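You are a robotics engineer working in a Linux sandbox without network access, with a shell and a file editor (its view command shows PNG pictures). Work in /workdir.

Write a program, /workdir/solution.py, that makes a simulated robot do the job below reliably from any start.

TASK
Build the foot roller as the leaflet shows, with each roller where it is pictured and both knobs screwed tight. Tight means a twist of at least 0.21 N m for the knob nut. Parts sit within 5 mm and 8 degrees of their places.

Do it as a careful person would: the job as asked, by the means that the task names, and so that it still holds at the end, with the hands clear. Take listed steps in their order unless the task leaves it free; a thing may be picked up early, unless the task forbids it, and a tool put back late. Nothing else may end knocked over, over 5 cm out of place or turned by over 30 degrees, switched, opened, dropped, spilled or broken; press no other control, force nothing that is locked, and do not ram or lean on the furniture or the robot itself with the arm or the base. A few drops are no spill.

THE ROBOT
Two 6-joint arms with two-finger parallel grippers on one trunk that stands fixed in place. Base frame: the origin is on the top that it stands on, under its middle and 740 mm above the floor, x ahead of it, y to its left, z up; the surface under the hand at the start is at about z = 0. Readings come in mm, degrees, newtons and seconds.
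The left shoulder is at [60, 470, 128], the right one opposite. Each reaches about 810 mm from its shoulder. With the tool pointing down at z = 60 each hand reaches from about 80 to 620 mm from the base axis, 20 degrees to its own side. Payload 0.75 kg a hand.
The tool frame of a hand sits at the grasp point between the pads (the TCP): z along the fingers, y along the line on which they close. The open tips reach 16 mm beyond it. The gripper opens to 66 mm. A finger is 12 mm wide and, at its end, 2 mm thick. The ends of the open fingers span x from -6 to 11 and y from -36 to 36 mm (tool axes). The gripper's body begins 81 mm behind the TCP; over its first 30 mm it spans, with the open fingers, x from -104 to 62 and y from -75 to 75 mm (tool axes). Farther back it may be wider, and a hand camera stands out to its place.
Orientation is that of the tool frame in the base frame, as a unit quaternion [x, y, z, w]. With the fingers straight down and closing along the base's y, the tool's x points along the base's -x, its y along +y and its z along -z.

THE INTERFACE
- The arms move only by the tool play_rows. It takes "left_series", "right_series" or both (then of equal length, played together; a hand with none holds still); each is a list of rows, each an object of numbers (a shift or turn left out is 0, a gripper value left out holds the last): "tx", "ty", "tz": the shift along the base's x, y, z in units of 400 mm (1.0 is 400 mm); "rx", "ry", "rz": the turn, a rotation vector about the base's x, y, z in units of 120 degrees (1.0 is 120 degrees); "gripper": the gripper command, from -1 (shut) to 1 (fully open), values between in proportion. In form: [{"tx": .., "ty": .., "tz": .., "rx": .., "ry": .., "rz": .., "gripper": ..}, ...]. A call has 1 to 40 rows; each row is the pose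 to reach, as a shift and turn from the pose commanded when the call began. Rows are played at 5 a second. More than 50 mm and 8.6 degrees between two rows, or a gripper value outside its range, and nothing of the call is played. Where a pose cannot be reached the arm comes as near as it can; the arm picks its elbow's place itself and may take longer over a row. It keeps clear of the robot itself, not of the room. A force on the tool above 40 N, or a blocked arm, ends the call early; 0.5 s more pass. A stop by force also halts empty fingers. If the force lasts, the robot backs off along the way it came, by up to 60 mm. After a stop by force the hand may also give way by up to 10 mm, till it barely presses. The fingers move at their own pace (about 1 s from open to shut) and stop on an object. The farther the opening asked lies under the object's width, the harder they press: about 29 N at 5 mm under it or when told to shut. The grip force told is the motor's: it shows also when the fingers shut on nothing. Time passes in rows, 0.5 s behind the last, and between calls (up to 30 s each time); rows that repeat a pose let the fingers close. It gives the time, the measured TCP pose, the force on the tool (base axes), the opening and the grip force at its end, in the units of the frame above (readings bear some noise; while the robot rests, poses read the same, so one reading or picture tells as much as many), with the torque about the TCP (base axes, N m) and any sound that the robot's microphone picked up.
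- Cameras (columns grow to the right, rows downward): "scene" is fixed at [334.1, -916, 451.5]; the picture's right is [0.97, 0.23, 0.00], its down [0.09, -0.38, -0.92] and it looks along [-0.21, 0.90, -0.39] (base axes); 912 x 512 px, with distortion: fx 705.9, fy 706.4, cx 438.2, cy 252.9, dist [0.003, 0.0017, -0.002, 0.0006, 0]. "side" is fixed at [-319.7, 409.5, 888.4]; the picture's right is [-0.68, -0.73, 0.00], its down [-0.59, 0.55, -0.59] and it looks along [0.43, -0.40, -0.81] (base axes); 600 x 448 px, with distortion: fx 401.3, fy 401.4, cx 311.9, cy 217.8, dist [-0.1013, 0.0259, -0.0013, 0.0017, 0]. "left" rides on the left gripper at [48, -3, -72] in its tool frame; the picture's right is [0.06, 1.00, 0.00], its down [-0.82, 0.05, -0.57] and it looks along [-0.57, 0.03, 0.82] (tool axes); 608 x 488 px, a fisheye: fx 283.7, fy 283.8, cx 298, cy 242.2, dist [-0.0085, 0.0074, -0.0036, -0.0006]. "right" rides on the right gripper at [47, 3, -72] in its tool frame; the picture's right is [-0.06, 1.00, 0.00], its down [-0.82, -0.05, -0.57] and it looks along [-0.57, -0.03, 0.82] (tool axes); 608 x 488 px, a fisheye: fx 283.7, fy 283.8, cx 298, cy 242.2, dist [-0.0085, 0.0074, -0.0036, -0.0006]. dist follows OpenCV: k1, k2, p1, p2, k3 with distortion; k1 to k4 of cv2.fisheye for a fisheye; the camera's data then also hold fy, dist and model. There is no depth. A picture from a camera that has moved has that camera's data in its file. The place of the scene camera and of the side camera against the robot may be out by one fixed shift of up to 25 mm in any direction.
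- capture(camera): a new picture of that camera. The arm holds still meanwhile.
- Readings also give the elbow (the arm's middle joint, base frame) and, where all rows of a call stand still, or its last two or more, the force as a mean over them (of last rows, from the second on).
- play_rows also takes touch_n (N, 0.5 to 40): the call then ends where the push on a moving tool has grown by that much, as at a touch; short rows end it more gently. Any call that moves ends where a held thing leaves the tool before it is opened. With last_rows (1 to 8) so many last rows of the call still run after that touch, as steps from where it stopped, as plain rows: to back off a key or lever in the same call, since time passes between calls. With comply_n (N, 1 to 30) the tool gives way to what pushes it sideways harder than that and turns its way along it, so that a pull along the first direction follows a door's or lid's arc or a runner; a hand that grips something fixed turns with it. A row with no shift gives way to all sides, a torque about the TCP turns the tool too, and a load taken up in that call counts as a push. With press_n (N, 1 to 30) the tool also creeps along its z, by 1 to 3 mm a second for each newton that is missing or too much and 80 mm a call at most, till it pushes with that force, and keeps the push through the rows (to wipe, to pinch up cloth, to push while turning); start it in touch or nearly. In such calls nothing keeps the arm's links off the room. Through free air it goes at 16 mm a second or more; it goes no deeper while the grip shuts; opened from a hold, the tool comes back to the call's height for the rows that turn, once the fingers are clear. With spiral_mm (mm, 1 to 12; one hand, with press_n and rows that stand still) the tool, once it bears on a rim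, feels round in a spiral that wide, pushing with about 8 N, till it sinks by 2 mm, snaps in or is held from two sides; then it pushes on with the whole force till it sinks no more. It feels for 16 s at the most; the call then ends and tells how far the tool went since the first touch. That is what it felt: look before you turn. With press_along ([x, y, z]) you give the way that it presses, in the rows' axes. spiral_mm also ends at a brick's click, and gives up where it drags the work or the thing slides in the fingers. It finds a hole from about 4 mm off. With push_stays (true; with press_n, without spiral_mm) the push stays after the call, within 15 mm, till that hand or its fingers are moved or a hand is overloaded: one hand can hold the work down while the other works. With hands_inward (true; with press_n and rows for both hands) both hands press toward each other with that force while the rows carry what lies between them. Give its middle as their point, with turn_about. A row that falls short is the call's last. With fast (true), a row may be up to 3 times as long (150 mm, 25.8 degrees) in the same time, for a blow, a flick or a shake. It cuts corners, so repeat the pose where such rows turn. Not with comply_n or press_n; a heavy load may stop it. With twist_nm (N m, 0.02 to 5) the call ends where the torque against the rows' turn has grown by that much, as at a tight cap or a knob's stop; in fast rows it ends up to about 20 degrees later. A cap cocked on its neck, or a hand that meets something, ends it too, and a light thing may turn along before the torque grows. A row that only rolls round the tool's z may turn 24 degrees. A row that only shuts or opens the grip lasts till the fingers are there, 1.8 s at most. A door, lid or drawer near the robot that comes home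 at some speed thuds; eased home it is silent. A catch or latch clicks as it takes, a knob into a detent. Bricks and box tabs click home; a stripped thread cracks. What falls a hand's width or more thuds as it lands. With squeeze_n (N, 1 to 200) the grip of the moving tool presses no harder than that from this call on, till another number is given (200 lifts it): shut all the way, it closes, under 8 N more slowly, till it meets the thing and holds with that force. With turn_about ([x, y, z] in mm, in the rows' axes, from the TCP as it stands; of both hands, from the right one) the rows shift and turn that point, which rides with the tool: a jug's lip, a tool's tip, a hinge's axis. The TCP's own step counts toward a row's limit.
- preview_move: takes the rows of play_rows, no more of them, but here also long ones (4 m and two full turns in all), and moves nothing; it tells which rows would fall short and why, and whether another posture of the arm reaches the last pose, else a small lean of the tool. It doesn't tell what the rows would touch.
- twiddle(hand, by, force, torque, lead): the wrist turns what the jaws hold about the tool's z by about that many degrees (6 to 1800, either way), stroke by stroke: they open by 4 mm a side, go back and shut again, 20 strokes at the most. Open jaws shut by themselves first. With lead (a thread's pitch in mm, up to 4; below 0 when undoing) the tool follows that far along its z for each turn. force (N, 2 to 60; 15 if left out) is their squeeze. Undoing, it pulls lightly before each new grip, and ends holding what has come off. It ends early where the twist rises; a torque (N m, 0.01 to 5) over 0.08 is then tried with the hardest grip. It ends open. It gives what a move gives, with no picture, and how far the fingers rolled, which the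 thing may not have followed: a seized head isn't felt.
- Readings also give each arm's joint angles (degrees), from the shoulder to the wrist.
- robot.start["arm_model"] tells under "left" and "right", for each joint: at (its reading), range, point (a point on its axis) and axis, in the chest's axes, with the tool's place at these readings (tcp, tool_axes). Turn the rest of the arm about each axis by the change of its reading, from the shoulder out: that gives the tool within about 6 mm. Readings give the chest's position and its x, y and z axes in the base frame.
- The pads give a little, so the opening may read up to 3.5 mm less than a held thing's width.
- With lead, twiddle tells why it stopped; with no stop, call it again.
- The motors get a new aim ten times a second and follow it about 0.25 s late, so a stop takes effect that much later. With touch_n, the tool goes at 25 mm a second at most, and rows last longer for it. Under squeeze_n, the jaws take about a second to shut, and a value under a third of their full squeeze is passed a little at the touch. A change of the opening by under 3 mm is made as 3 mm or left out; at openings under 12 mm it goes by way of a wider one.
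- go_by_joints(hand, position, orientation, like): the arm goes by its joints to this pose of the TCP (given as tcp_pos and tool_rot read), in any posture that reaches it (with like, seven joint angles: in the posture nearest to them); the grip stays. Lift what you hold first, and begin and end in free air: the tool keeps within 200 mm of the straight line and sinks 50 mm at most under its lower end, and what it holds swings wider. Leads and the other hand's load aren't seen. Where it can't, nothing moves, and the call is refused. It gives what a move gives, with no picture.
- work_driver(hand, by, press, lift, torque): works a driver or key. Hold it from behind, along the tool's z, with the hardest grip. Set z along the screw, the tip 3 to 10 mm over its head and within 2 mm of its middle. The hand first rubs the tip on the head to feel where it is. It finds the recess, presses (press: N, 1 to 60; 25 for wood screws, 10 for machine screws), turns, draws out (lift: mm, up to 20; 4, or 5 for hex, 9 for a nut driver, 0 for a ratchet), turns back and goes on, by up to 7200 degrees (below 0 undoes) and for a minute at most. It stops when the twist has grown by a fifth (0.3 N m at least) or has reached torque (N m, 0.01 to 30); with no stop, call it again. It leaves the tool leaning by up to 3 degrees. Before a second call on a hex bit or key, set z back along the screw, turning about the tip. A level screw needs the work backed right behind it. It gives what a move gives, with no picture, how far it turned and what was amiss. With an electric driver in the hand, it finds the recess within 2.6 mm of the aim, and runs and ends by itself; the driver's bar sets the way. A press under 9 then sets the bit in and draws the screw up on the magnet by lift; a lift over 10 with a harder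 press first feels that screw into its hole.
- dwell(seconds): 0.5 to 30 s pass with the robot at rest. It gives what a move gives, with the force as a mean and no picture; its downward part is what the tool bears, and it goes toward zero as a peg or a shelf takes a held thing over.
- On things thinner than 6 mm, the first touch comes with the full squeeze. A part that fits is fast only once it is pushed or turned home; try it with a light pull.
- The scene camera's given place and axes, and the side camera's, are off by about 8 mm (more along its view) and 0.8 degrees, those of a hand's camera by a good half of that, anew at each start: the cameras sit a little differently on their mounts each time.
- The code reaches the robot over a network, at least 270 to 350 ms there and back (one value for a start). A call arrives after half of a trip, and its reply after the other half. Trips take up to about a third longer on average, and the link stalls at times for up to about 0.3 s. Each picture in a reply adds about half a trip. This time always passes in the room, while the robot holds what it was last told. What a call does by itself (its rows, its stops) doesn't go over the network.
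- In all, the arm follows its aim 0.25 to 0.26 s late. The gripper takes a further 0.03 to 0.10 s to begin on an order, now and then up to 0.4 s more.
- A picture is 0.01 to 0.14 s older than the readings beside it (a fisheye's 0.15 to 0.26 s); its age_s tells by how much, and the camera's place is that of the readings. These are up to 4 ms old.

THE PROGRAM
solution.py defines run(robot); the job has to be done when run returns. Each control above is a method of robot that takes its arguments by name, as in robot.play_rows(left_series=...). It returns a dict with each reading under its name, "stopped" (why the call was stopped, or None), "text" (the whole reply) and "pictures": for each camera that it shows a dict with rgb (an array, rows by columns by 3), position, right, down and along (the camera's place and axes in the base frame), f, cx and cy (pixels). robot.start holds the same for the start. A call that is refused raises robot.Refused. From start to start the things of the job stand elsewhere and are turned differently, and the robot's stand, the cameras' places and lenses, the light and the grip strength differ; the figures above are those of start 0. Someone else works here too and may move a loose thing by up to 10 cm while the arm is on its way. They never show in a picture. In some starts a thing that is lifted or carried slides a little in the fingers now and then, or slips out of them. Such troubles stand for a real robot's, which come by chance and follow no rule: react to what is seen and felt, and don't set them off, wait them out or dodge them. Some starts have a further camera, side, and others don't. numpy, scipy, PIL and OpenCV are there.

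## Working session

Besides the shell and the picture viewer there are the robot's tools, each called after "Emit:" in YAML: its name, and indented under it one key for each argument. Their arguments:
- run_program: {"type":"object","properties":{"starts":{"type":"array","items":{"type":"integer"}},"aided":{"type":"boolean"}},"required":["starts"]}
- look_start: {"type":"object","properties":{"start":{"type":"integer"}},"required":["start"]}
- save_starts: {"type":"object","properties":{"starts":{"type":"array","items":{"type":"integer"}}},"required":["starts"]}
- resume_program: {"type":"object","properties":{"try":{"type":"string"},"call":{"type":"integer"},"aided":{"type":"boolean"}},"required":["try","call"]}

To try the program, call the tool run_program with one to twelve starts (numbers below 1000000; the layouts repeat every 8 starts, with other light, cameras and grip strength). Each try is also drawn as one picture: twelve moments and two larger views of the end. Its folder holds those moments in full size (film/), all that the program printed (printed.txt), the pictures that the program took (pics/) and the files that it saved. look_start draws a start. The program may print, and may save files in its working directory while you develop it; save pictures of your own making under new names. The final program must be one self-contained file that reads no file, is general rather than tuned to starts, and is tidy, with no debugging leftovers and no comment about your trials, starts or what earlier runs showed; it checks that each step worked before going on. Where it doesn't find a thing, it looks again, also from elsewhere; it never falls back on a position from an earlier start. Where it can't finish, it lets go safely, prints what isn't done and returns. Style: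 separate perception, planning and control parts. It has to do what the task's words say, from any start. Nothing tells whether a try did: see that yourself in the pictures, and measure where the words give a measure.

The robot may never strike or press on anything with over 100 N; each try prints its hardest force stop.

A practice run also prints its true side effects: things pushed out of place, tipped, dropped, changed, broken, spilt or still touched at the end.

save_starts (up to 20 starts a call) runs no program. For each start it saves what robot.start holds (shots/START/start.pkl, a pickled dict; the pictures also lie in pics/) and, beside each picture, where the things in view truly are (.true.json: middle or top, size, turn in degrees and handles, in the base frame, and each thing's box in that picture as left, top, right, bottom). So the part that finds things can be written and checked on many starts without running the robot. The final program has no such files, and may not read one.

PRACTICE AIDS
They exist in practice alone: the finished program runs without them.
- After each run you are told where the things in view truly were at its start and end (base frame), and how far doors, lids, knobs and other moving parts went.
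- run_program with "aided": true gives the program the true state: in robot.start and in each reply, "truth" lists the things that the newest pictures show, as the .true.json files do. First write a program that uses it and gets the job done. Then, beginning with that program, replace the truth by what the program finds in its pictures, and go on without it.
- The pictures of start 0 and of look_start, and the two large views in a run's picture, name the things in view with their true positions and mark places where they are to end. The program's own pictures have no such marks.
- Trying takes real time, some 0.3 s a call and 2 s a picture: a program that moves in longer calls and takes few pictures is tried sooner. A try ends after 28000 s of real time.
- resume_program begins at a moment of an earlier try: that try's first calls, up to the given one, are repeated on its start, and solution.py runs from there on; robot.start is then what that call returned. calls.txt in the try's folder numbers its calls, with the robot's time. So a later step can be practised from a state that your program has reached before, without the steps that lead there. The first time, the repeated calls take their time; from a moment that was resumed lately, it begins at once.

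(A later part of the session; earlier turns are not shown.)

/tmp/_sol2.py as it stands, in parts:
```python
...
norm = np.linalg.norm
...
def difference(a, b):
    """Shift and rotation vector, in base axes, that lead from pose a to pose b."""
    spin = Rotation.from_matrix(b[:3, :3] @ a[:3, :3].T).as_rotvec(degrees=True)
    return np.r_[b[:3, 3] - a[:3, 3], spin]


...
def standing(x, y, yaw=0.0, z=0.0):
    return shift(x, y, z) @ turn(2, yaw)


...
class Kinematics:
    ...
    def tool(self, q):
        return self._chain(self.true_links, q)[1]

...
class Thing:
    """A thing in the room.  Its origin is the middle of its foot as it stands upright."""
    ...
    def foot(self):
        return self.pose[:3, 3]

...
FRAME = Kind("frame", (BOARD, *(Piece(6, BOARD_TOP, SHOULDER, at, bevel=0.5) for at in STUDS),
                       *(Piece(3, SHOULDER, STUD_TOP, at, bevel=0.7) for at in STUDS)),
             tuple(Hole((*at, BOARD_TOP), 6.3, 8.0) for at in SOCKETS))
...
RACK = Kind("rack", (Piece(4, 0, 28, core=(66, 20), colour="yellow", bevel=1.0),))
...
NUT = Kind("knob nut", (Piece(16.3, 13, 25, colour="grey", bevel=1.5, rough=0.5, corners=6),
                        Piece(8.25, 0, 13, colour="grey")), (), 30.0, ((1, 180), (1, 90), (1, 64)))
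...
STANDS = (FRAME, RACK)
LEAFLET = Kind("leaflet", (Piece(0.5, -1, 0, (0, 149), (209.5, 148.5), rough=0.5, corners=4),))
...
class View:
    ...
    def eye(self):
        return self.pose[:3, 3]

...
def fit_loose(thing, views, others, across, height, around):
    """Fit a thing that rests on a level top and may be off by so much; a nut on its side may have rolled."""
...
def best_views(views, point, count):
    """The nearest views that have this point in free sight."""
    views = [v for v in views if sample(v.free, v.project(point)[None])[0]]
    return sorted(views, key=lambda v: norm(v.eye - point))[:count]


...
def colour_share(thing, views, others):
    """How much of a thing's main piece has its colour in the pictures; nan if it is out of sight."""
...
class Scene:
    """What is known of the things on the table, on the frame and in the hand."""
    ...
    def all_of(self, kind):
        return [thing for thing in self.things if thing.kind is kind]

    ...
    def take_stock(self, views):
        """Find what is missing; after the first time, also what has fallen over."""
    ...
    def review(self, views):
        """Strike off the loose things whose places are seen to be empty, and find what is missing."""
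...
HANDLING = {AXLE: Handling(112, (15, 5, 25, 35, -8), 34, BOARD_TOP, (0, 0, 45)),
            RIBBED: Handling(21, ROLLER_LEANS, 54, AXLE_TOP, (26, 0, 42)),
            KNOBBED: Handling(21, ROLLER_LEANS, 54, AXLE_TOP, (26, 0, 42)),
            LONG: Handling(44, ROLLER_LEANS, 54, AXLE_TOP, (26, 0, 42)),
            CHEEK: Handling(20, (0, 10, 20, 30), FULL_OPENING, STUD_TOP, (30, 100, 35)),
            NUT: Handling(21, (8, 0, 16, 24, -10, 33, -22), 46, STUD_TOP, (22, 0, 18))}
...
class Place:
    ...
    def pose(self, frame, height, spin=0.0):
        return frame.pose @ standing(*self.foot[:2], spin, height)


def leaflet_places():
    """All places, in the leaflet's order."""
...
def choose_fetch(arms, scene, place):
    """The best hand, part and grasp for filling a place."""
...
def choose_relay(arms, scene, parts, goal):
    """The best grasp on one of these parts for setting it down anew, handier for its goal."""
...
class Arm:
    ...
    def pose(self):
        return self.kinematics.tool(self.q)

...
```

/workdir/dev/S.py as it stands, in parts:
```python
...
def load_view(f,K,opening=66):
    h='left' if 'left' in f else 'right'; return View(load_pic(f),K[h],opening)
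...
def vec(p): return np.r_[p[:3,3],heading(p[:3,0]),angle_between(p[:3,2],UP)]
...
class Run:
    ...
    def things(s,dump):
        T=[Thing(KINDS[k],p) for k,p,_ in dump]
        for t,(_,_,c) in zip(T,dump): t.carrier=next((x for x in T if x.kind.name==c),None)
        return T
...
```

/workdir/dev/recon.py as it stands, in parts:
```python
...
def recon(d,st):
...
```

```bash
cd /workdir/dev; cat > t5186c.py <<'EOF'
from recon import *
K,V,F=recon('033_start5186',5186); sc=Scene(); sc.take_stock(V)
nut=min(sc.all_of(NUT),key=lambda t:t.foot[1]); other=max(sc.all_of(NUT),key=lambda t:t.foot[1])
nut.pose=standing(277,-50,37,0.5); sc.things=[t for t in sc.things if t.kind in (FRAME,RACK,LEAFLET)]+[nut]
P=leaflet_places()
for p in P[:-1]: sc.things.append(Thing(p.kind,p.pose(sc.frame,p.foot[2] if p.kind is not NUT else 151),sc.frame))
late=[load_view(F[n],K) for n in (672,674,676,678,682)]
sc.review(late); print([(t.kind.name,vec(t.pose)) for t in sc.all_of(NUT)])
KK=list(K.values())
g=choose_fetch(KK,sc,P[-1]); r=choose_relay(KK,sc,[nut],P[-1].pose(sc.frame,0)[:3,3]); print(g.cost,r.cost)
# every view of an empty, open hand at about 200 mm
ims=[]
for n,f in F.items():
    if 96<n<670:
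        v=load_view(f,K)
        if best_views([v],nut.middle,5) and norm(v.eye-nut.foot)<1.6*v.eye[2] and v.tool[2,3]>150:
            c=colour_share(nut,[v],[t for t in sc.things if t.kind in STANDS])
            res=fit_loose(nut,[v],[t for t in sc.things if t.kind in STANDS],2.5,.5,2.5)
            print(n,v.hand,v.tool[:3,3].round(),'%.2f %.2f/%d'%(c,res.support,res.count),difference(nut.pose,res.pose)[:3])
EOF
python3 t5186c.py
```

```text
solved True
[('knob nut', array([277. , -50. ,   0.5,  37. ,   0. ])), ('knob nut', array([ 189.35, -112.22,  152.65,   96.6 ,    0.  ]))]
1.243110055085459 0.9484260977887512
114 right [  76. -318.  296.] 0.97 0.09/19 [ 0.6  -0.68 -0.01]
116 right [159.  34. 302.] 0.81 0.70/27 [0.37 0.61 0.01]
118 right [156.  34. 184.] 0.78 0.64/26 [ 0.05  0.28 -0.  ]
138 right [159.  33. 200.] 0.79 0.66/34 [-0.15  0.33 -0.01]
151 right [  73. -272.  295.] 0.94 0.39/17 [ 0.12 -0.07  0.  ]
153 right [162. -18. 291.] 0.78 0.72/28 [0.01 0.45 0.01]
155 right [165. -19. 173.] 0.58 0.63/36 [-1.05 -0.46 -0.01]
167 right [163. -22. 205.] 0.64 0.67/33 [-0.38  0.27  0.01]
178 right [  76. -228.  298.] 0.52 0.67/21 [0.21 0.31 0.01]
181 right [168. -69. 291.] 0.58 0.66/24 [ 0.59 -0.15  0.02]
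183 right [169. -68. 176.] 0.59 0.53/31 [-0.11  0.21 -0.01]
197 right [170. -69. 206.] 0.56 0.62/26 [ 0.18 -0.06  0.01]
210 right [174. -46. 206.] 0.60 0.68/34 [-0.07  0.15  0.01]
217 right [167. -71. 169.] 0.57 0.69/32 [-0.26 -0.16 -0.02]
226 right [169. -71. 205.] 0.57 0.68/31 [-0.09  0.19  0.  ]
246 right [162. -19. 191.] 0.50 0.55/39 [-0.45 -0.06 -0.01]
255 right [164. -23. 205.] 0.68 0.67/37 [-0.39  0.47  0.  ]
269 left [152. 191. 207.] 0.00 0.12/25 [ 0.11 -0.31  0.02]
271 left [157.   7. 205.] 0.90 0.74/27 [ 0.6  -0.63  0.02]
274 left [155.  33. 170.] 0.91 0.58/18 [ 1.04 -0.59  0.02]
285 left [157.  33. 206.] 0.84 0.67/28 [ 0.54 -0.6   0.03]
288 left [296.  86. 202.] 0.90 0.71/31 [ 0.28 -0.43 -0.01]
296 left [296.  90. 206.] 0.94 0.72/30 [ 0.37 -0.24 -0.02]
298 left [179. -95. 205.] 0.74 0.63/35 [ 0.97 -0.68  0.04]
303 left [168. -71. 172.] 0.78 0.70/37 [ 1.37 -0.69  0.05]
312 left [169. -72. 202.] 0.77 0.69/32 [ 1.1  -0.5   0.03]
316 right [ 185. -264.  199.] 0.50 0.55/25 [ 0.01 -0.37 -0.03]
327 right [ 185. -268.  204.] 0.00 0.07/25 [-1.17 -0.09 -0.03]
356 right [166. -47. 215.] 0.57 0.67/33 [-0.18  0.16  0.01]
359 right [167. -72. 180.] 0.52 0.66/33 [-0.17 -0.08 -0.01]
368 right [169. -72. 205.] 0.43 0.61/32 [-0.49 -0.13  0.  ]
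384 left [171. -42. 228.] 0.83 0.72/28 [ 0.68 -0.3   0.01]
388 left [162. -19. 192.] 0.83 0.71/30 [ 0.72 -0.56  0.02]
396 left [162. -16. 203.] 0.83 0.76/28 [ 0.58 -0.63  0.01]
399 left [228. 135. 202.] 0.93 0.67/27 [ 0.13 -0.37 -0.01]
408 left [229. 138. 205.] 0.00 0.08/25 [-0.03 -0.32  0.01]
410 left [161.   8. 203.] 0.86 0.75/27 [ 0.67 -0.71  0.02]
414 left [156.  33. 167.] 0.81 0.54/16 [ 0.97 -0.59  0.03]
422 left [157.  35. 205.] 0.90 0.71/28 [ 0.87 -0.71  0.04]
435 left [171. -96. 205.] 0.77 0.65/36 [ 1.23 -0.34  0.04]
438 left [169. -70. 169.] 0.80 0.72/37 [ 1.19 -0.36  0.03]
448 left [172. -73. 203.] 0.75 0.65/36 [ 0.9  -0.43  0.02]
453 right [ 262. -165.  200.] 0.69 0.67/30 [ 0.12 -0.31 -0.01]
463 right [ 260. -170.  205.] 0.47 0.59/29 [ 0.12 -0.06  0.  ]
482 left [157.  35. 207.] 0.91 0.72/27 [ 0.38 -0.33  0.01]
485 right [162. -19. 204.] 0.55 0.60/34 [-0.5  0.2  0. ]
487 right [170. -69. 207.] 0.45 0.64/32 [-0.17  0.22  0.01]
492 left [ 77. -58. 219.] 0.76 0.65/27 [ 1.3  -0.66  0.01]
504 left [ 75. -58. 218.] 0.85 0.66/27 [ 0.87 -0.57  0.02]
507 left [172. -16. 189.] 0.12 0.33/30 [ 0.65 -0.46  0.02]
511 left [171. -16. 171.] 0.44 0.54/31 [ 0.76 -0.68  0.03]
514 left [171. -16. 152.] 0.83 0.63/35 [ 1.08 -0.57  0.01]
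519 left [173. -14. 203.] 0.87 0.77/29 [ 0.84 -0.59  0.02]
531 right [290.  27. 205.] 0.84 0.69/22 [-0.27  0.78  0.01]
533 right [198. -93. 201.] 0.56 0.66/30 [-0.3  -0.38 -0.01]
539 right [ 188. -113.  188.] 0.51 0.37/29 [-0.33  0.34 -0.01]
544 right [ 189. -114.  176.] 0.52 0.21/32 [0.85 2.51 0.08]
549 right [ 189. -115.  204.] 0.59 0.46/28 [-0.02 -0.17 -0.01]
553 left [159.  63. 226.] 0.94 0.75/28 [ 0.69 -0.09  0.01]
555 left [162.  63. 206.] 0.88 0.70/29 [ 0.9  -0.3   0.02]
560 right [ 191. -113.  257.] 0.55 0.61/29 [-0.46  0.1   0.01]
562 right [ 190. -112.  212.] 0.56 0.65/33 [-0.41 -0.02  0.01]
663 right [ 188. -115.  196.] 0.49 0.55/25 [-0.34  0.09 -0.01]
```

```bash
cd /workdir/dev; cat > t5186d.py <<'EOF'
from recon import *
K,V,F=recon('033_start5186',5186); sc=Scene(); sc.take_stock(V)
nut=min(sc.all_of(NUT),key=lambda t:t.foot[1]); nut.pose=standing(277,-50,37,0.5)
P=leaflet_places(); ns=sorted(F); step=0
for i,n in enumerate(ns):
    if not 96<n<530: continue
    v=load_view(F[n],K); w=load_view(F[ns[i+1]],K)
    t=min((t for t in sc.things if t.kind is P[step].kind and t.carrier is not sc.frame),key=lambda t:norm(t.foot[:2]-v.tool[:2,3]))
    if norm(t.foot[:2]-v.tool[:2,3])<25 and norm((w.tool-v.tool)[:2,3])<15 and w.tool[2,3]<v.tool[2,3]-30:
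        v=load_view(F[n],K,HANDLING[t.kind].opening); before=list(sc.things)
        c=colour_share(nut,[v],sc.things); r=fit_loose(nut,[v],sc.things,2.5,.5,2.5)
        sc.review([v])
        print(n,v.hand,P[step].name,'share %.2f fit %.2f/%d'%(c,r.support,r.count),'near',bool(best_views([v],nut.middle,5)) and norm(v.eye-nut.foot)<1.6*v.eye[2],
              'lost',[(x.kind.name,vec(x.pose)) for x in before if x not in sc.things],'new',[(x.kind.name,vec(x.pose)) for x in sc.things if x not in before])
        t.pose=P[step].pose(sc.frame,P[step].foot[2]); t.carrier=sc.frame; step+=1
        if step==15: break
EOF
python3 t5186d.py
```

```text
solved True
104 right right axle share nan fit 0.00/0 near False lost [] new []
170 right middle axle share 0.48 fit 0.65/16 near True lost [] new []
```

```bash
cd /workdir; ls; ls src dev | head -100; cat src/g_scene.py
```

```text
dev
pics
runs
shots
solution.py
src
src_016
src_017
src_018
src_020
src_021
src_025
src_029
src_032
start0
dev:
S.py
build.py
cast.py
cast2.py
colours.py
e1.py
ed.py
ed_try.py
ends.py
err0.pkl
err4.pkl
evalall.py
evalcheek.py
evalfind.py
evalframe.py
evalheld.py
evalleaf.py
evallean.py
evallean2.py
evallean3.py
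evalmoved.py
evalnut.py
evalplan.py
evalrelay.py
evalseat.py
evalswing.py
evalswing2.py
exp_guard.py
exp_head.py
fit0.py
fit1.py
fr0.py
fr1.py
fr2.py
guard.py
kin0.py
lib0.py
mont.py
plot.py
recon.py
resume.py
scenes
sfm0.py
solution_021.py
solution_029.py
solution_033.py
sum.sh
t136.py
t136b.py
t136c.py
t136d.py
t143.py
t166.py
t166b.py
t5186.py
t5186b.py
t5186c.py
t5186d.py
t_cal.py
t_intr.py
t_rim.py
unused.py
wrap.py
x_cheek.py
x_first.py
x_lean.py
x_nut1.py
x_nut2.py
x_rel.py

src:
a_geometry.py
b_parts.py
c_camera.py
d_calib.py
e_fit.py
f_find.py
g_scene.py
h_plan.py
i_choose.py
m_arm.py
p_job.py
# ======================================================================================
# Perception: keeping track of the things
# ======================================================================================


class Scene:
    """What is known of the things on the table, on the frame and in the hand."""

    def __init__(self):
        self.things = []
        self.laid_out = []  # where the kit stood at first: there is table between these spots
        self.mishaps = []   # tool poses at which a step has failed

    def all_of(self, kind):
        return [thing for thing in self.things if thing.kind is kind]

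    def beside(self, thing):
        return [other for other in self.things if other is not thing]

    def unused(self, kind):
        return [thing for thing in self.all_of(kind) if thing.carrier is not self.frame]

    def crowding(self, parts):
        """The small loose things that stand close to any of these parts."""
        return [thing for thing in self.things if thing.kind in (*ROLLERS, NUT) and not thing.carrier
                and thing not in parts and any(norm(thing.middle - part.middle) < 100 for part in parts)]

    @property
    def frame(self):
        return self.all_of(FRAME)[0]

    @property
    def missing(self):
        return Counter(KIT) - Counter(thing.kind for thing in self.things)

    def move(self, thing, pose):
        change = pose @ inv(thing.pose)
        for other in self.things:
            if thing in (other, other.carrier):
                other.pose = change @ other.pose

    def take_stock(self, views):
        """Find what is missing; after the first time, also what has fallen over."""
        overhead, first = Overhead(views), not self.things
        if first:
            self.things += overhead.find({LEAFLET: 1}, self.things)
        self.things += overhead.find(self.missing & Counter([FRAME]), self.things)
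        self.things += overhead.find(self.missing - Counter({FRAME: 1, AXLE: 3}), self.things, not first)
        for rack, at in itertools.product(self.all_of(RACK), RACK_SOCKETS):
            if self.missing[AXLE]:
                self.find_on(rack, AXLE, (*at, SOCKET_FLOOR), views)
        self.things += overhead.find(self.missing & Counter({AXLE: 3}), self.things, not first)
        for shelf in [thing for thing in self.things if thing.kind in (*STANDS, CHEEK) and not first]:
            small = Counter({kind: self.missing[kind] for kind in (*ROLLERS, NUT)})
            self.things += Overhead(views, shelf).find(+small, self.things, True)
        if first:
            self.laid_out = [thing.foot[:2] for thing in self.things if thing.kind in KIT]

    def find_on(self, stand, kind, foot, views):
        """Take note of a part at this place on the frame or the rack, if a new one is seen there."""
        thing = Thing(kind, stand.pose @ shift(*foot), stand)
        if any(norm(other.foot - thing.foot) < 15 for other in self.all_of(kind)):
            return None
        if not self.track_seated(thing, best_views(views, thing.top, 5), 0.44 if kind is AXLE else 0.34):
            return None
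        self.things.append(thing)
        return thing

    def review(self, views):
        """Strike off the loose things whose places are seen to be empty, and find what is missing."""
        for thing in list(self.things):
            near = [v for v in best_views(views, thing.middle, 5) if norm(v.eye - thing.foot) < 1.6 * v.eye[2]]
            if thing.carrier or thing.kind not in KIT or not near:
                continue
            if thing.kind in STANDS:
                result = self.fit_whole(thing, near, (2, 2, 0.5, 0, 0, 1))
                if result.count > 80 and result.support < WELL_SEEN - 0.04:
                    self.relocate(thing, views)
            elif colour_share(thing, near, self.things) < 0.45 and not self.track(thing, near):
                self.things.remove(thing)
        if self.missing:
            self.take_stock(views)

    def fit_whole(self, stand, views, spread, start=None):
        """Fit a stand together with what it carries, beginning at its known pose or at another."""
        pieces, others = list(stand.kind.pieces), []
        for thing in self.beside(stand):
            if thing.carrier is stand and thing.kind is not NUT:
                x, y, z = apply(inv(stand.pose), thing.top) - (0, 0, thing.kind.height)
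                pieces += [replace(piece, centre=(x, y), low=piece.low + z, high=piece.high + z,
                                   rough=piece.rough + 0.4) for piece in thing.kind.pieces]
            else:
                others.append(thing)
        whole = Thing(replace(stand.kind, pieces=tuple(pieces)), stand.pose if start is None else start)
        return fit(whole, views, spread, others)

    def fit_stand(self, stand, views):
        covered = any(other.carrier is stand and other.kind in ROLLERS for other in self.things)
        spread = (2.5, 2.5, 0.0 if covered else 0.5, 0, 0, 1.5)
        return fit_board(lambda pose: self.fit_whole(stand, views, spread, pose), stand.pose, 52, 5)

    def track(self, thing, views):
        """Measure a thing on the table anew, near its known place; False if it is not seen there."""
        if thing.kind in STANDS:
            result = self.fit_stand(thing, views)
            seen = result.count >= 20 and result.support > WELL_SEEN - 0.04 * (result.count > 150)
        else:
            def attempt(pose):
                return fit_loose(replace(thing, pose=pose), views, self.beside(thing), 2.5, 0.5, 2.5)

            result = fit_board(attempt, thing.pose, 104, 3) if thing.kind is CHEEK else attempt(thing.pose)
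            seen = self._borne_out(thing, result, views, WELL_SEEN - 0.06 * (thing.kind is NUT and not thing.upright))
        if seen:
            self.move(thing, result.pose)
        return seen

    def _borne_out(self, thing, result, views, support):
        share = colour_share(replace(thing, pose=result.pose), views, self.beside(thing))
        return result.count >= 15 and result.support > support and (result.evidence > 20 or not share < 0.2)

    def relocate(self, stand, views):
        """Find the frame or the rack again after it was moved, with all that it carries."""
        known = [thing for thing in self.things if stand not in (thing, thing.carrier)]
        start, best = stand.pose, Fit(stand.pose, WELL_SEEN)
        guesses = Overhead(views).guesses(stand.kind, resting(stand.kind), 6, known, (stand.foot, 160))
        for pose in [start] + [raised(guess, start[2, 3]) for guess in guesses]:
            self.move(stand, pose if pose[:3, 0] @ start[:3, 0] > 0 else pose @ turn(2, 180))
            near = best_views(views, stand.foot, 6) or views
            for play in (8, 4):
                self.move(stand, self.fit_whole(stand, near, (play, play, 0, 0, 0, play / 2)).pose)
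            result = self.fit_stand(stand, near)
            if result.count > 80 and result.support > best.support:
                best = result
        self.move(stand, best.pose)
        return best.count > 0

    def track_seated(self, thing, views, support=0.34):
        """See whether a part sits on its stand; measure how an axle leans and how a nut stands."""
        others = self.beside(thing)
        if thing.kind is AXLE:
            pivot = thing.foot + thing.axis * 8
            upright = standing(*pivot[:2], heading(thing.pose[:3, 0]), pivot[2] - 8)
            propped = any(other.kind in ROLLERS and norm(other.foot - pivot) < 15 for other in others)
            play = 2.2 if propped else 1.2
            result = fit(replace(thing, pose=upright), views, (0.2, 0.2, 0.2, play, play, 0), others, shift(*pivot))
        elif thing.kind is NUT:
            result = max((fit(replace(thing, pose=raised(thing.pose, -drop) @ turn(2, spin)), views,
                              (2, 2, 2, 0, 0, 8), others) for spin in (0, 20, -20) for drop in (0, 5)),
                         key=lambda rival: rival.evidence)
        elif thing.kind is CHEEK:
            result = max((fit(replace(thing, pose=raised(thing.pose, lift)), views, (2, 2, 2, 0, 1.5, 1), others,
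                              thing.pose) for lift in (0, 9)), key=lambda rival: rival.evidence)
            if result.pose[2, 3] > thing.foot[2] + 4:
                return False
        else:
            result = fit(thing, views, (0.8, 0.8, 0.8, 0, 0, 0.4), others)
        seen = self._borne_out(thing, result, views, support)
        if seen and thing.kind in (AXLE, NUT):
            thing.pose = result.pose
        return seen

    def track_held(self, thing, view):
        """Measure how a thing sits in the fingers; it may have slid down or swung between them."""
        pivot = standing(*view.tool[:2, 3], heading(view.tool[:3, 1]) - 90, view.tool[2, 3])
        others = self.beside(thing)

        def attempt(pose, along=1.2):
            return fit(replace(thing, pose=pose), [view], (along, 0.7, 2.5, 0.7, 1.5, 0.7), others, pivot)

        best = attempt(thing.pose)
        slides = min(thing.crown - pivot[2, 3], 25) + np.arange(-min(thing.kind.height, 35), 15, 7)
        for swings in ((0,), (-10, 10), (-20, 20, -35, 35)):
            tries = [attempt(pivot @ turn(1, angle) @ shift(0, 0, -slide) @ inv(pivot) @ thing.pose)
                     for slide in slides for angle in swings]
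            rival = attempt(max(tries + [best], key=lambda result: result.evidence).pose)
            # A nut's outline changes little with a swing, so it fits passably even at a wrong one.
            doubtful = thing.kind is NUT and any(swings) and rival.support < best.support + 0.06
            if rival.evidence > best.evidence + 2 and not doubtful:
                best = rival
            if best.support > (0.75 if thing.kind is NUT else 0.55):
                break
        if thing.kind is CHEEK:
            rival = fit_board(lambda pose: attempt(pose, 4), best.pose, 104, 2)
            best = rival if norm(difference(best.pose, rival.pose)) > 3 and rival.evidence > best.evidence + 1 else best
        if best.support > 0.42:
            thing.pose = best.pose
        return best.support > 0.42
```

```bash
cd /workdir; cat src/p_job.py
```

```text
# ======================================================================================
# Control: handling the parts
# ======================================================================================

CLEAR_HEIGHT = 215.0


class Hands:
    """Looks for parts, picks them up and puts them down, with one arm on the move at a time."""

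    def __init__(self, robot):
        self.kinematics = [make_kinematics(robot.start, hand) for hand in HANDS]
        self.arm, self.other = (Arm(robot, kinematics) for kinematics in self.kinematics)
        self.scene = Scene()

    def room(self, without=None):
        arm = self.arm
        things = [thing for thing in self.scene.things if thing not in (without, arm.load)]
        return Room(arm.kinematics, things, arm.opening, arm.load and arm.load.kind, arm.grip)

    def go(self, pose):
        room = self.room()
        goal = room.joints(pose)
        if goal is None:
            raise Trouble("a pose is out of reach")
        self.arm.travel(room.route(self.arm.q, goal))

    def rise(self, height, step=20.0):
        """Go straight up, as far as reach allows."""
        arm, room = self.arm, self.room()
        for way in np.arange(height, 2, -8):
            q = arm.kinematics.joints(raised(arm.pose, way))
            if q is not None and room.span(q) < LONGEST_SPAN + 5 and np.all((JOINT_LOW < q) & (q < JOINT_HIGH - 2)):
                arm.move(raised(arm.pose, way), step, lead=1)
                return

    def park(self):
        self.go(survey_pose(self.arm.kinematics, *AT_REST))

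    def use(self, hand):
        """Change over to this hand; the other one gets out of the way unless it steadies the frame."""
        if self.arm.hand != hand:
            if not self.arm.steadying:
                self.park()
            self.arm, self.other = self.other, self.arm
            self.scene.things = self.scene.beside(self.arm.body) + [self.other.body]

    def withdraw(self):
        """Lift the hands clear of the work; one that carries nothing opens first."""
        for arm in [self.arm] + [self.other] * self.other.steadying:
            self.use(arm.hand)
            if arm.load is None and arm.squeezing:
                arm.relax()
                arm.set_opening(min(arm.opening + 18, FULL_OPENING))
            arm.steadying = False
            self.rise(min(CLEAR_HEIGHT - arm.pose[2, 3], 40), 8)
            self.rise(ABOVE_ALL - arm.load.heights.min() if arm.load else CLEAR_HEIGHT - arm.pose[2, 3])

    @contextmanager
    def trying(self, pose):
        """If what follows fails, planning will prefer other tool poses to this one."""
        try:
            yield
        except Trouble:
            self.scene.mishaps.append(pose)
            raise

    def survey(self):
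        """Picture the table from many sides, calibrate the arms from that and find the things."""
        arms, views = (self.arm, self.other), []
        calibration = Calibration({arm.hand: arm.kinematics for arm in arms})

        def visit(arm, *spot):
            arm.travel([arm.q, arm.kinematics.joints(survey_pose(arm.kinematics, *spot))])

        for arm in arms:
            arm.travel([arm.q, arm.q - (0, max(285 - arm.pose[2, 3], 5) / 7, 0, 0, 0, 0)])
            visit(arm, *AT_REST)
        for variation in ((0, 0, 0, 0, 0, 0), (-20, -8, 15, 25, 4, 0), (10, -15, 5, -25, 8, 0)):
            for arm in arms:
                tools, pictures = [], []
                for spot in SURVEY:
                    visit(arm, *np.add(spot, variation))
                    tools.append(stated_tool(arm.reply, arm.hand))
                    pictures.append(arm.picture())
                visit(arm, *AT_REST)
                if not any(variation):
                    arm.kinematics.fit_mount(tools, [stated_camera(picture) for picture in pictures])
                    arm.kinematics.camera_cast = colour_cast(pictures)
                for picture in pictures:
                    views.append(View(picture, arm.kinematics, arm.opening))
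                    calibration.add(views[-1])
            if calibration.solve():
                self.scene = Scene()
                self.scene.take_stock(views[-2 * len(SURVEY):])
                self.scene.things.append(self.other.body)
                if not self.scene.missing:
                    return
        if self.scene.missing[FRAME]:
            raise Trouble("the frame was not found")

    def search(self, near):
        """Look around a spot with the free hands, and on over the whole table while something is missing."""
        carrying = [arm.hand for arm in (self.arm, self.other) if arm.load]
        spots = [(kinematics.hand, number, survey_pose(kinematics, *spot)) for kinematics in self.kinematics
                 for number, spot in enumerate(SURVEY) if kinematics.hand not in carrying]
        spots.sort(key=lambda spot: norm(apply(spot[2], (-90, 0, 250)) - near * (1, 1, 0)))
        views = []
        for group in (spots[:5], spots[5:12], spots[12:]):
            for hand, _, pose in sorted(group, key=lambda spot: (spot[0] != self.arm.hand, spot[1])):
                self.use(hand)
                if self.arm.opening < FULL_OPENING - 4:
                    self.arm.set_opening(FULL_OPENING)
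                self.go(pose)
                views.append(self.arm.look())
            self.scene.review(views)
            if not self.scene.missing:
                break
        for hand in carrying:
            self.use(hand)

    def sight(self, thing, first):
        """Look at a thing that is to be gripped; it must still be about where it was."""
        scene, before, view = self.scene, thing.middle, self.arm.look()
        if first:
            scene.review([view])
        seen = thing in scene.things and scene.track(thing.carrier or thing, [view])
        if thing.carrier and thing.kind is not CHEEK:
            seen = scene.track_seated(thing, [view])
        if not seen:
            if not (thing.carrier and thing.kind is CHEEK):
                scene.things = scene.beside(thing)
            raise Trouble(f"the {thing.kind.name} is not where it was")
        if norm(thing.middle - before) > 10:
            raise Trouble(f"the {thing.kind.name} has been moved")

    def close_on(self, grasp):
        """Bring the fingers around a thing, looking at it on the way, and shut them."""
        self.use(grasp.hand)
        arm, thing = self.arm, grasp.thing
        thing.pose = grasp.pose @ grasp.grip
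        with self.trying(grasp.pose):
            arm.set_opening(grasp.opening)
            self.go(self.room(thing).highest(grasp.entry @ grasp.pose, max(200 - grasp.pose[2, 3], 80)))
            self.sight(thing, first=True)
            over = thing.crown + 30 - grasp.pose[2, 3] + NUT.height * (thing.kind is CHEEK)
            arm.move(grasp.entry @ raised(thing.pose @ inv(grasp.grip), over), rest=2)
            self.sight(thing, first=False)
            pose = thing.pose @ inv(grasp.grip)
            arm.settle(grasp.entry @ raised(pose, over), across=1.6, height=5, tilt=1.2, spin=1.5, tries=3)
            arm.move(grasp.entry @ raised(pose, 1.5), 9, lead=1)
            if grasp.entry[:3, 3].any():
                arm.move(pose, 4, lead=1)
            arm.settle(pose, across=1.1, height=1.8 if thing.upright else 1.0, tilt=1.2, spin=1.5, tries=4)
            miss = apply(inv(arm.pose), pose[:3, 3])
            if norm(miss) < 7 + 0.4 * norm(grasp.entry[:3, 3]):
                arm.set_opening(0)
            if not arm.squeezing or abs(arm.opening - thing.kind.width) > 4.5:
                arm.set_opening(grasp.opening)
                raise Trouble(f"the {thing.kind.name} was not gripped")
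        return shift(miss[0], 0, miss[2]) @ grasp.grip

    def pick(self, grasp):
        grip = self.close_on(grasp)
        arm, thing = self.arm, grasp.thing
        arm.load, arm.grip, arm.first_grip, thing.carrier = thing, grip, grip, arm.body
        arm.move(grasp.entry @ raised(arm.pose, 32), 6, lead=1)
        self.rise((ABOVE_ALL if thing.upright else 70) - thing.heights.min())
        self.check_grip(arm.look())

    def check_grip(self, view):
        self.scene.track_held(self.arm.load, view)
        self.arm.grip = inv(view.tool) @ self.arm.load.pose

    def release(self, margin=10.0):
        """Let go of the held part and lift the fingers off it."""
        arm, thing = self.arm, self.arm.load
        arm.relax()
        arm.load = thing.carrier = None
        arm.set_opening(thing.kind.width + margin)
        self.rise(max(thing.crown + 22 - arm.pose[2, 3], 15), 8)

    def put_down(self, goal):
        """Set the held part on a free spot of the table."""
        arm, thing = self.arm, self.arm.load
        choice = choose_put_down(arm.kinematics, self.scene, thing, arm.grip, goal)
        if choice.cost == np.inf:
            raise Trouble(f"there is no room to put the {thing.kind.name} down")
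        spot = choice.pose @ inv(set_down_pose(thing.kind, arm.grip))
        self.scene.mishaps.append(choice.pose)
        self.go(raised(choice.pose, 45))
        self.check_grip(arm.look())
        pose = spot @ set_down_pose(thing.kind, arm.grip)
        arm.move(raised(pose, 9), 9)
        arm.settle(raised(pose, 7), across=4, height=3, tilt=0.5, tries=4)
        arm.move(raised(pose, -0.5), 1.5, lead=1, touching=True)
        self.release(18)
        thing.pose = shift(*(thing.core - Thing(thing.kind, pose @ arm.grip).core)[:2], 0) @ pose @ arm.grip

    def relay(self, parts, goal):
        """Set one of these parts down anew, handier for its goal; False if none can be taken."""
        grasp = choose_relay(self.kinematics, self.scene, parts, goal)
        if grasp.cost < np.inf:
            self.pick(grasp)
            self.put_down(goal)
        return grasp.cost < np.inf


# ======================================================================================
# Control: the assembly
# ======================================================================================

ATTEMPTS = 8
NUDGES = np.array([(0, 0), (0, 0), (0, 1), (0, -1), (1, 0), (-1, 0)])
WIGGLES = {CHEEK: (9, 2.0), NUT: (7.5, 1.2)}  # how far past the mouth, and how wide
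MOST_STROKES = 30
MOST_LEAN = 1.0  # up to this, the chamfers lead an axle into its hole in the cheek
FRAME_WEIGHT = 7.5  # N as read; no single part pulls the hand down as much
TIGHT = 0.44  # N m as read; less the joint's friction, that is well over the 0.21 that is asked for


class Builder(Hands):
    """Fills the leaflet's places one by one."""

    def __init__(self, robot):
        super().__init__(robot)
        self.places = leaflet_places()

    def axle_of(self, place):
        return next(p.part for p in self.places if p.kind is AXLE and p.foot[:2] == place.foot[:2])

    def level(self, part):
        """Height of a part's foot over the frame's."""
        return part.foot[2] - self.scene.frame.foot[2]

    def spot(self, place):
        return place.pose(self.scene.frame, 0)[:3, 3]

    def target(self, place, spin, height, nudge=(0, 0)):
        """The tool's pose that has the held part in line with its place, at this height.

        A roller meets its axle's top wherever that leans to; farther down it stands the axle upright.
        """
        pose = place.pose(self.scene.frame, height, spin)
        if place.kind in ROLLERS and height > AXLE_TOP - 20:
            axle = self.axle_of(place)
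            pose[:3, 3] = axle.foot + axle.axis * (height - SOCKET_FLOOR)
        return shift(*nudge, 0) @ pose @ inv(self.arm.grip)

    def measure_frame(self, view):
        """Measure the held part and the frame; True if the frame is about where it was."""
        frame, before = self.scene.frame, self.scene.frame.pose
        if self.arm.load:
            self.check_grip(view)
        seen = self.scene.track(frame, [view]) or self.scene.relocate(frame, [view])
        change = difference(before, frame.pose)
        if self.arm.load and self.arm.load.kind is CHEEK and norm(change) < 5:
            self.scene.move(frame, moved(before, change / 4))  # the cheek hides most of the frame
        return seen and norm(change) < 10

    def straighten(self, axle, grasp):
        """Take hold of a top roller where its leaning axle has it, and bring it over the socket."""
        arm, part = self.arm, grasp.thing
        offset = shift(*axle.axis[:2] * (part.middle[2] - axle.foot[2]), 0)
        grip = self.close_on(replace(grasp, pose=offset @ part.pose @ inv(grasp.grip)))
        part.pose = inv(offset) @ part.pose
        goal = raised(part.pose, 3) @ inv(grip)
        arm.move(goal, 1.5, lead=1, touching=True)
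        arm.settle(goal, grip[:3, 3], height=3, tilt=1.5, tries=3)
        arm.set_opening(grasp.opening)
        self.withdraw()

    def true_up(self, axle):
        """Look at a filled axle from above, and right it if it would miss its hole in the cheek."""
        scene, place = self.scene, [p for p in self.places if p.kind in ROLLERS and self.axle_of(p) is axle][-1]
        for _ in range(3):
            place.part.pose = place.pose(scene.frame, place.foot[2])
            grasp = choose_regrip(self.kinematics, scene, place.part)
            if grasp.cost == np.inf:
                return
            place.part.pose = grasp.pose @ grasp.grip
            self.use(grasp.hand)
            with self.trying(grasp.pose):
                self.go(raised(grasp.pose, 85))
            view = self.arm.look()
            if not (self.measure_frame(view) and scene.track_seated(axle, [view], 0.44)):
                scene.mishaps.append(grasp.pose)
            elif angle_between(axle.axis, UP) > MOST_LEAN:
                self.straighten(axle, grasp)
            else:
                return

    def study(self, place, grasp):
        """Measure the frame with the hand that is to bring a part, while its camera has a free view."""
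        self.use(grasp.hand)
        self.arm.set_opening(grasp.opening)
        pose = choose_delivery(self.arm.kinematics, self.scene, place, grasp.grip).pose
        with self.trying(pose):
            self.go(hover_pose(self.room(), pose, place.kind))
            if not self.measure_frame(self.arm.look()):
                raise Trouble("the frame is not where it was")

    def fetch(self, place):
        """Pick up a part for this place, first standing it up or passing it on if need be."""
        for _ in range(5):
            grasp = choose_fetch(self.kinematics, self.scene, place)
            if grasp.cost < np.inf:
                if place.kind is CHEEK:
                    self.study(place, grasp)
                self.pick(grasp)
                return
            parts, goal = self.scene.unused(place.kind), self.spot(place)
            if not (self.relay(parts, goal) or self.relay(self.scene.crowding(parts), goal)):
                break
        raise Trouble(f"no {place.kind.name} can be fetched")

    def give_back(self, place, reason):
        """Put the held part down, so that the next attempt takes it anew."""
        self.put_down(self.spot(place))
        raise Trouble(f"the {place.name} {reason}")

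    def approach(self, place):
        """Carry the held part to where the camera sees its place, and measure both."""
        arm, scene = self.arm, self.scene
        for _ in range(3):
            if badly_held(place.kind, arm.grip, arm.first_grip):
                self.give_back(place, "has shifted in the fingers")
            delivery = choose_delivery(arm.kinematics, scene, place, arm.grip, arm.load)
            if delivery.cost == np.inf:
                raise Trouble(f"the place of the {place.name} cannot be reached with this grip")
            room = self.room()
            hover = hover_pose(room, delivery.pose, place.kind)
            with self.trying(delivery.pose):
                if place.kind is AXLE and norm(difference(arm.pose, hover) * (1, 1, 0, 1, 1, 1)) > 15:
                    self.go(room.highest(hover, 115))
                    if not self.measure_frame(arm.look()):
                        continue
                    hover = hover_pose(room, self.target(place, delivery.spin, BOARD_TOP), AXLE)
                    arm.move(hover, 18, rest=2)
                else:
                    self.go(hover)
            view = arm.look()
            if not self.measure_frame(view):
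                scene.mishaps.append(delivery.pose)
                continue
            if place.kind in ROLLERS:
                scene.track_seated(self.axle_of(place), [view])
            if norm(difference(self.target(place, delivery.spin, HANDLING[place.kind].mouth), delivery.pose)) < 9:
                return delivery
        raise Trouble("the frame was not seen clearly")

    def line_up(self, place, spin, nudge):
        """Bring the held part just over the mouth of its place."""
        arm, height = self.arm, HANDLING[place.kind].mouth + 7
        if place.kind is not AXLE:
            arm.move(self.target(place, spin, max(self.level(arm.load) - 15, height + 5), nudge), 15)
        for _ in range(4):
            goal = self.target(place, spin, height, nudge)
            if norm(difference(arm.pose, goal)) > 4:
                arm.move(goal, 8)
            arm.settle(goal, arm.grip[:3, 3], height=2, spin=0.35 if place.kind is CHEEK else 3)
            if arm.pushing:
                self.rise(15, 6)
            self.check_grip(arm.look())
            miss = (self.target(place, spin, height, nudge) @ arm.grip)[:3, 3] - arm.load.foot
            if norm(miss[:2]) < 1.3 and abs(miss[2]) < 4:
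                return

    def highest_hole(self, holes):
        """Measure the held cheek for the level of the highest of these holes in its underside."""
        self.check_grip(self.arm.look())
        return apply(inv(self.scene.frame.pose) @ self.arm.load.pose, [(*at, 0) for at in holes])[:, 2].max()

    def enter(self, place, spin, depth, nudge):
        """Lower the held part so far past the mouth; True if it went in."""
        arm, mouth = self.arm, HANDLING[place.kind].mouth
        if place.kind in WIGGLES:
            way, width = WIGGLES[place.kind]
            arm.move(self.target(place, spin, mouth + 2, nudge), 3, lead=1, touching=True)
            arm.wiggle(self.target(place, spin, mouth - way, nudge), width)
        arm.move(self.target(place, spin, mouth - depth, nudge), 3, lead=1, touching=True)
        if place.kind is not CHEEK:
            return self.level(arm.load) < mouth - 0.45 * depth
        # Pushed on with only one stud in its hole, the cheek would wedge.
        return self.highest_hole(STUDS) < mouth - 3

    def back_out(self, place):
        """Lift the held part off its place; if the frame comes along, set it down again."""
        arm = self.arm
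        arm.relax()
        low = arm.pose
        self.rise(HANDLING[place.kind].mouth + 25 - self.level(arm.load), 6)
        if arm.force[2] < -FRAME_WEIGHT:
            arm.move(low, 3, touching=True)
            self.scene.things.remove(arm.load)
            self.release()
            raise Trouble(f"the {place.name} is wedged")

    def work_home(self, place, nudge):
        """Work the cheek down over the axles; if one stays in its way, put it aside again."""
        height = self.highest_hole(SOCKETS)
        for _ in range(2):
            if height > SHOULDER + 4:
                self.arm.wiggle(self.target(place, 0, SHOULDER - 2, nudge))
                height = self.highest_hole(SOCKETS)
        if height > AXLE_TOP - 3:
            self.back_out(place)
            self.give_back(place, "does not go down over the axles")

    def insert(self, place):
        """Bring the held part down into or onto its place; it is still held afterward."""
        arm, mouth = self.arm, HANDLING[place.kind].mouth
        for _ in NUDGES:
            delivery = self.approach(place)
            nudge = NUDGES[place.misses % len(NUDGES)] * (1.2 if place.kind is NUT else 2.5)
            self.line_up(place, delivery.spin, nudge)
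            depth = min(mouth - delivery.height + 0.5, 13)
            if self.enter(place, delivery.spin, depth, nudge):
                goal = self.target(place, delivery.spin, delivery.height, nudge)
                if self.level(arm.load) > delivery.height + 1.5:
                    arm.move(goal, 6, touching=True)
                if place.kind is CHEEK:
                    self.work_home(place, nudge)
                    return
                self.check_grip(arm.look())
                if self.level(arm.load) < mouth - 0.5 * depth and angle_between(arm.load.axis, UP) < 5:
                    if place.kind in ROLLERS:
                        arm.settle(goal, arm.grip[:3, 3], across=1.0, height=3, tilt=1.5, tries=2)
                    if place.kind is NUT:
                        arm.touch_down()
                    return
            place.misses += 1
            self.back_out(place)
            if place.kind is NUT and place.misses % 2 == 0:
                with self.trying(delivery.pose):
                    self.give_back(place, "misses its stud and may have swung in the fingers")
        self.scene.mishaps.append(delivery.pose)
        raise Trouble(f"the {place.name} does not go into place")

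    def inspect(self, place):
        """Look whether a part sits at this place: from where the hand is, then from either side."""
        scene = self.scene
        for pose in itertools.chain([None], side_views(self.room(), scene.frame, place)):
            if pose is not None:
                self.go(pose)
            view = self.arm.look()
            place.part = scene.find_on(scene.frame, place.kind, place.foot, [view])
            self.measure_frame(view)
            if place.part:
                return

    def bring(self, place):
        """Fetch a part, set it at its place and see that it sits there."""
        if self.arm.load is None:
            for nut in hemmed_in(self.kinematics, self.scene, self.places) if place.kind is not NUT else ():
                self.relay([nut], nut.foot)
            for axle in self.scene.all_of(AXLE) if place.kind is CHEEK else ():
                self.true_up(axle)
            self.fetch(place)
        self.insert(place)
        self.scene.things.remove(self.arm.load)
        self.release(18 if place.kind is NUT else 10)
        self.rise(CLEAR_HEIGHT - 10 - self.arm.pose[2, 3])
        self.inspect(place)
        if place.part is None:
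            raise Trouble(f"the {place.name} is not seen at its place")

    def tighten(self, place):
        """Screw a nut down with one hand while the other keeps the frame from turning."""
        nut = place.part
        steady, grasp = choose_tightening(self.kinematics, self.scene, place)
        if grasp.cost == np.inf:
            raise Trouble(f"the {place.name} cannot be reached for turning")
        nut.pose = grasp.pose @ grasp.grip
        self.close_on(steady)
        self.arm.steadying = True
        self.close_on(replace(grasp, pose=nut.pose @ inv(grasp.grip)))
        with self.trying(grasp.pose):
            self.turn_home(nut.pose @ inv(grasp.grip), grasp.opening)
        self.arm.relax()
        self.arm.set_opening(grasp.opening)
        self.rise(25, 8)
        seen = self.scene.track_seated(nut, [self.arm.look()])
        self.withdraw()
        if not seen or self.level(nut) > CHEEK_TOP + 3.5:
            raise Trouble(f"the {place.name} is not seen to sit on the cheek")

    def turn_home(self, start, opening):
        """Turn the gripped nut stroke by stroke, and by small steps once it bears, till it is tight."""
        arm, home = self.arm, self.arm.q[5]
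        lowest = self.scene.frame.foot[2] + CHEEK_TOP + HANDLING[NUT].hold + 1
        for stroke in range(MOST_STROKES):
            if stroke % 6 == 0 and start[2, 3] > lowest + 2:
                arm.move(raised(arm.pose, -1.0), 1, lead=1, touching=True)
            arm.roll(home + STROKE, 15, twist_nm=0.12)
            while arm.q[5] < home + STROKE - 6 and arm.twist < TIGHT:
                arm.roll(max(arm.aim[5], arm.q[5]) + 4, 2)
            if abs(arm.opening - NUT.width) > 4.5:
                raise Trouble("the knob nut is no longer between the fingers")
            if arm.twist >= TIGHT:
                return
            arm.set_opening(opening)
            arm.roll(home, 22)
            goal = raised(start, max(-stroke / 3, lowest - start[2, 3]))
            arm.settle(goal, across=1.8, height=2.5, tilt=1.5, tries=2)
            arm.set_opening(0)
        raise Trouble("the knob nut does not come tight")

    def recover(self, place, attempt):
        """Get clear, and look how things stand before the next attempt."""
        near = self.arm.pose[:3, 3]
        for arm in (self.arm, self.other):
            self.scene.things = [t for t in self.scene.things if t.carrier is not arm.body or t is arm.load]
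        if place.part not in self.scene.things:
            place.part = None
        self.withdraw()
        if not place.part and self.scene.missing[place.kind] and norm((near - self.spot(place))[:2]) < 50:
            self.inspect(place)
        self.search(near)
        if self.arm.load and attempt % 2 == 0:
            self.put_down(self.spot(place))

    def complete(self, place):
        for attempt in range(ATTEMPTS):
            try:
                if attempt:
                    self.recover(place, attempt)
                if place.part is None:
                    self.bring(place)
                if place.kind is NUT:
                    self.tighten(place)
                place.done = True
                return
            except Trouble as trouble:
                print(f"{place.name}: {trouble}")

    def build(self):
        self.survey()
        for place in self.places:
            self.complete(place)
            if not place.done and place.kind is not NUT:
                return

    def finish(self):
        """Put down what is still held and take the hands away."""
        for arm in (self.arm, self.other):
            if arm is self.arm or arm.load:
                self.use(arm.hand)
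                self.withdraw()
                if self.arm.load:
                    self.put_down(self.arm.pose[:3, 3])
        self.park()


def run(robot):
    builder = Builder(robot)
    for step in (builder.build, builder.finish):
        try:
            step()
        except Trouble as trouble:
            print(f"Stopped: {trouble}")
    undone = [place.name for place in builder.places if not place.done]
    print("Not done: " + ", ".join(undone) if undone else "The foot roller is built and both knobs are tight.")
```

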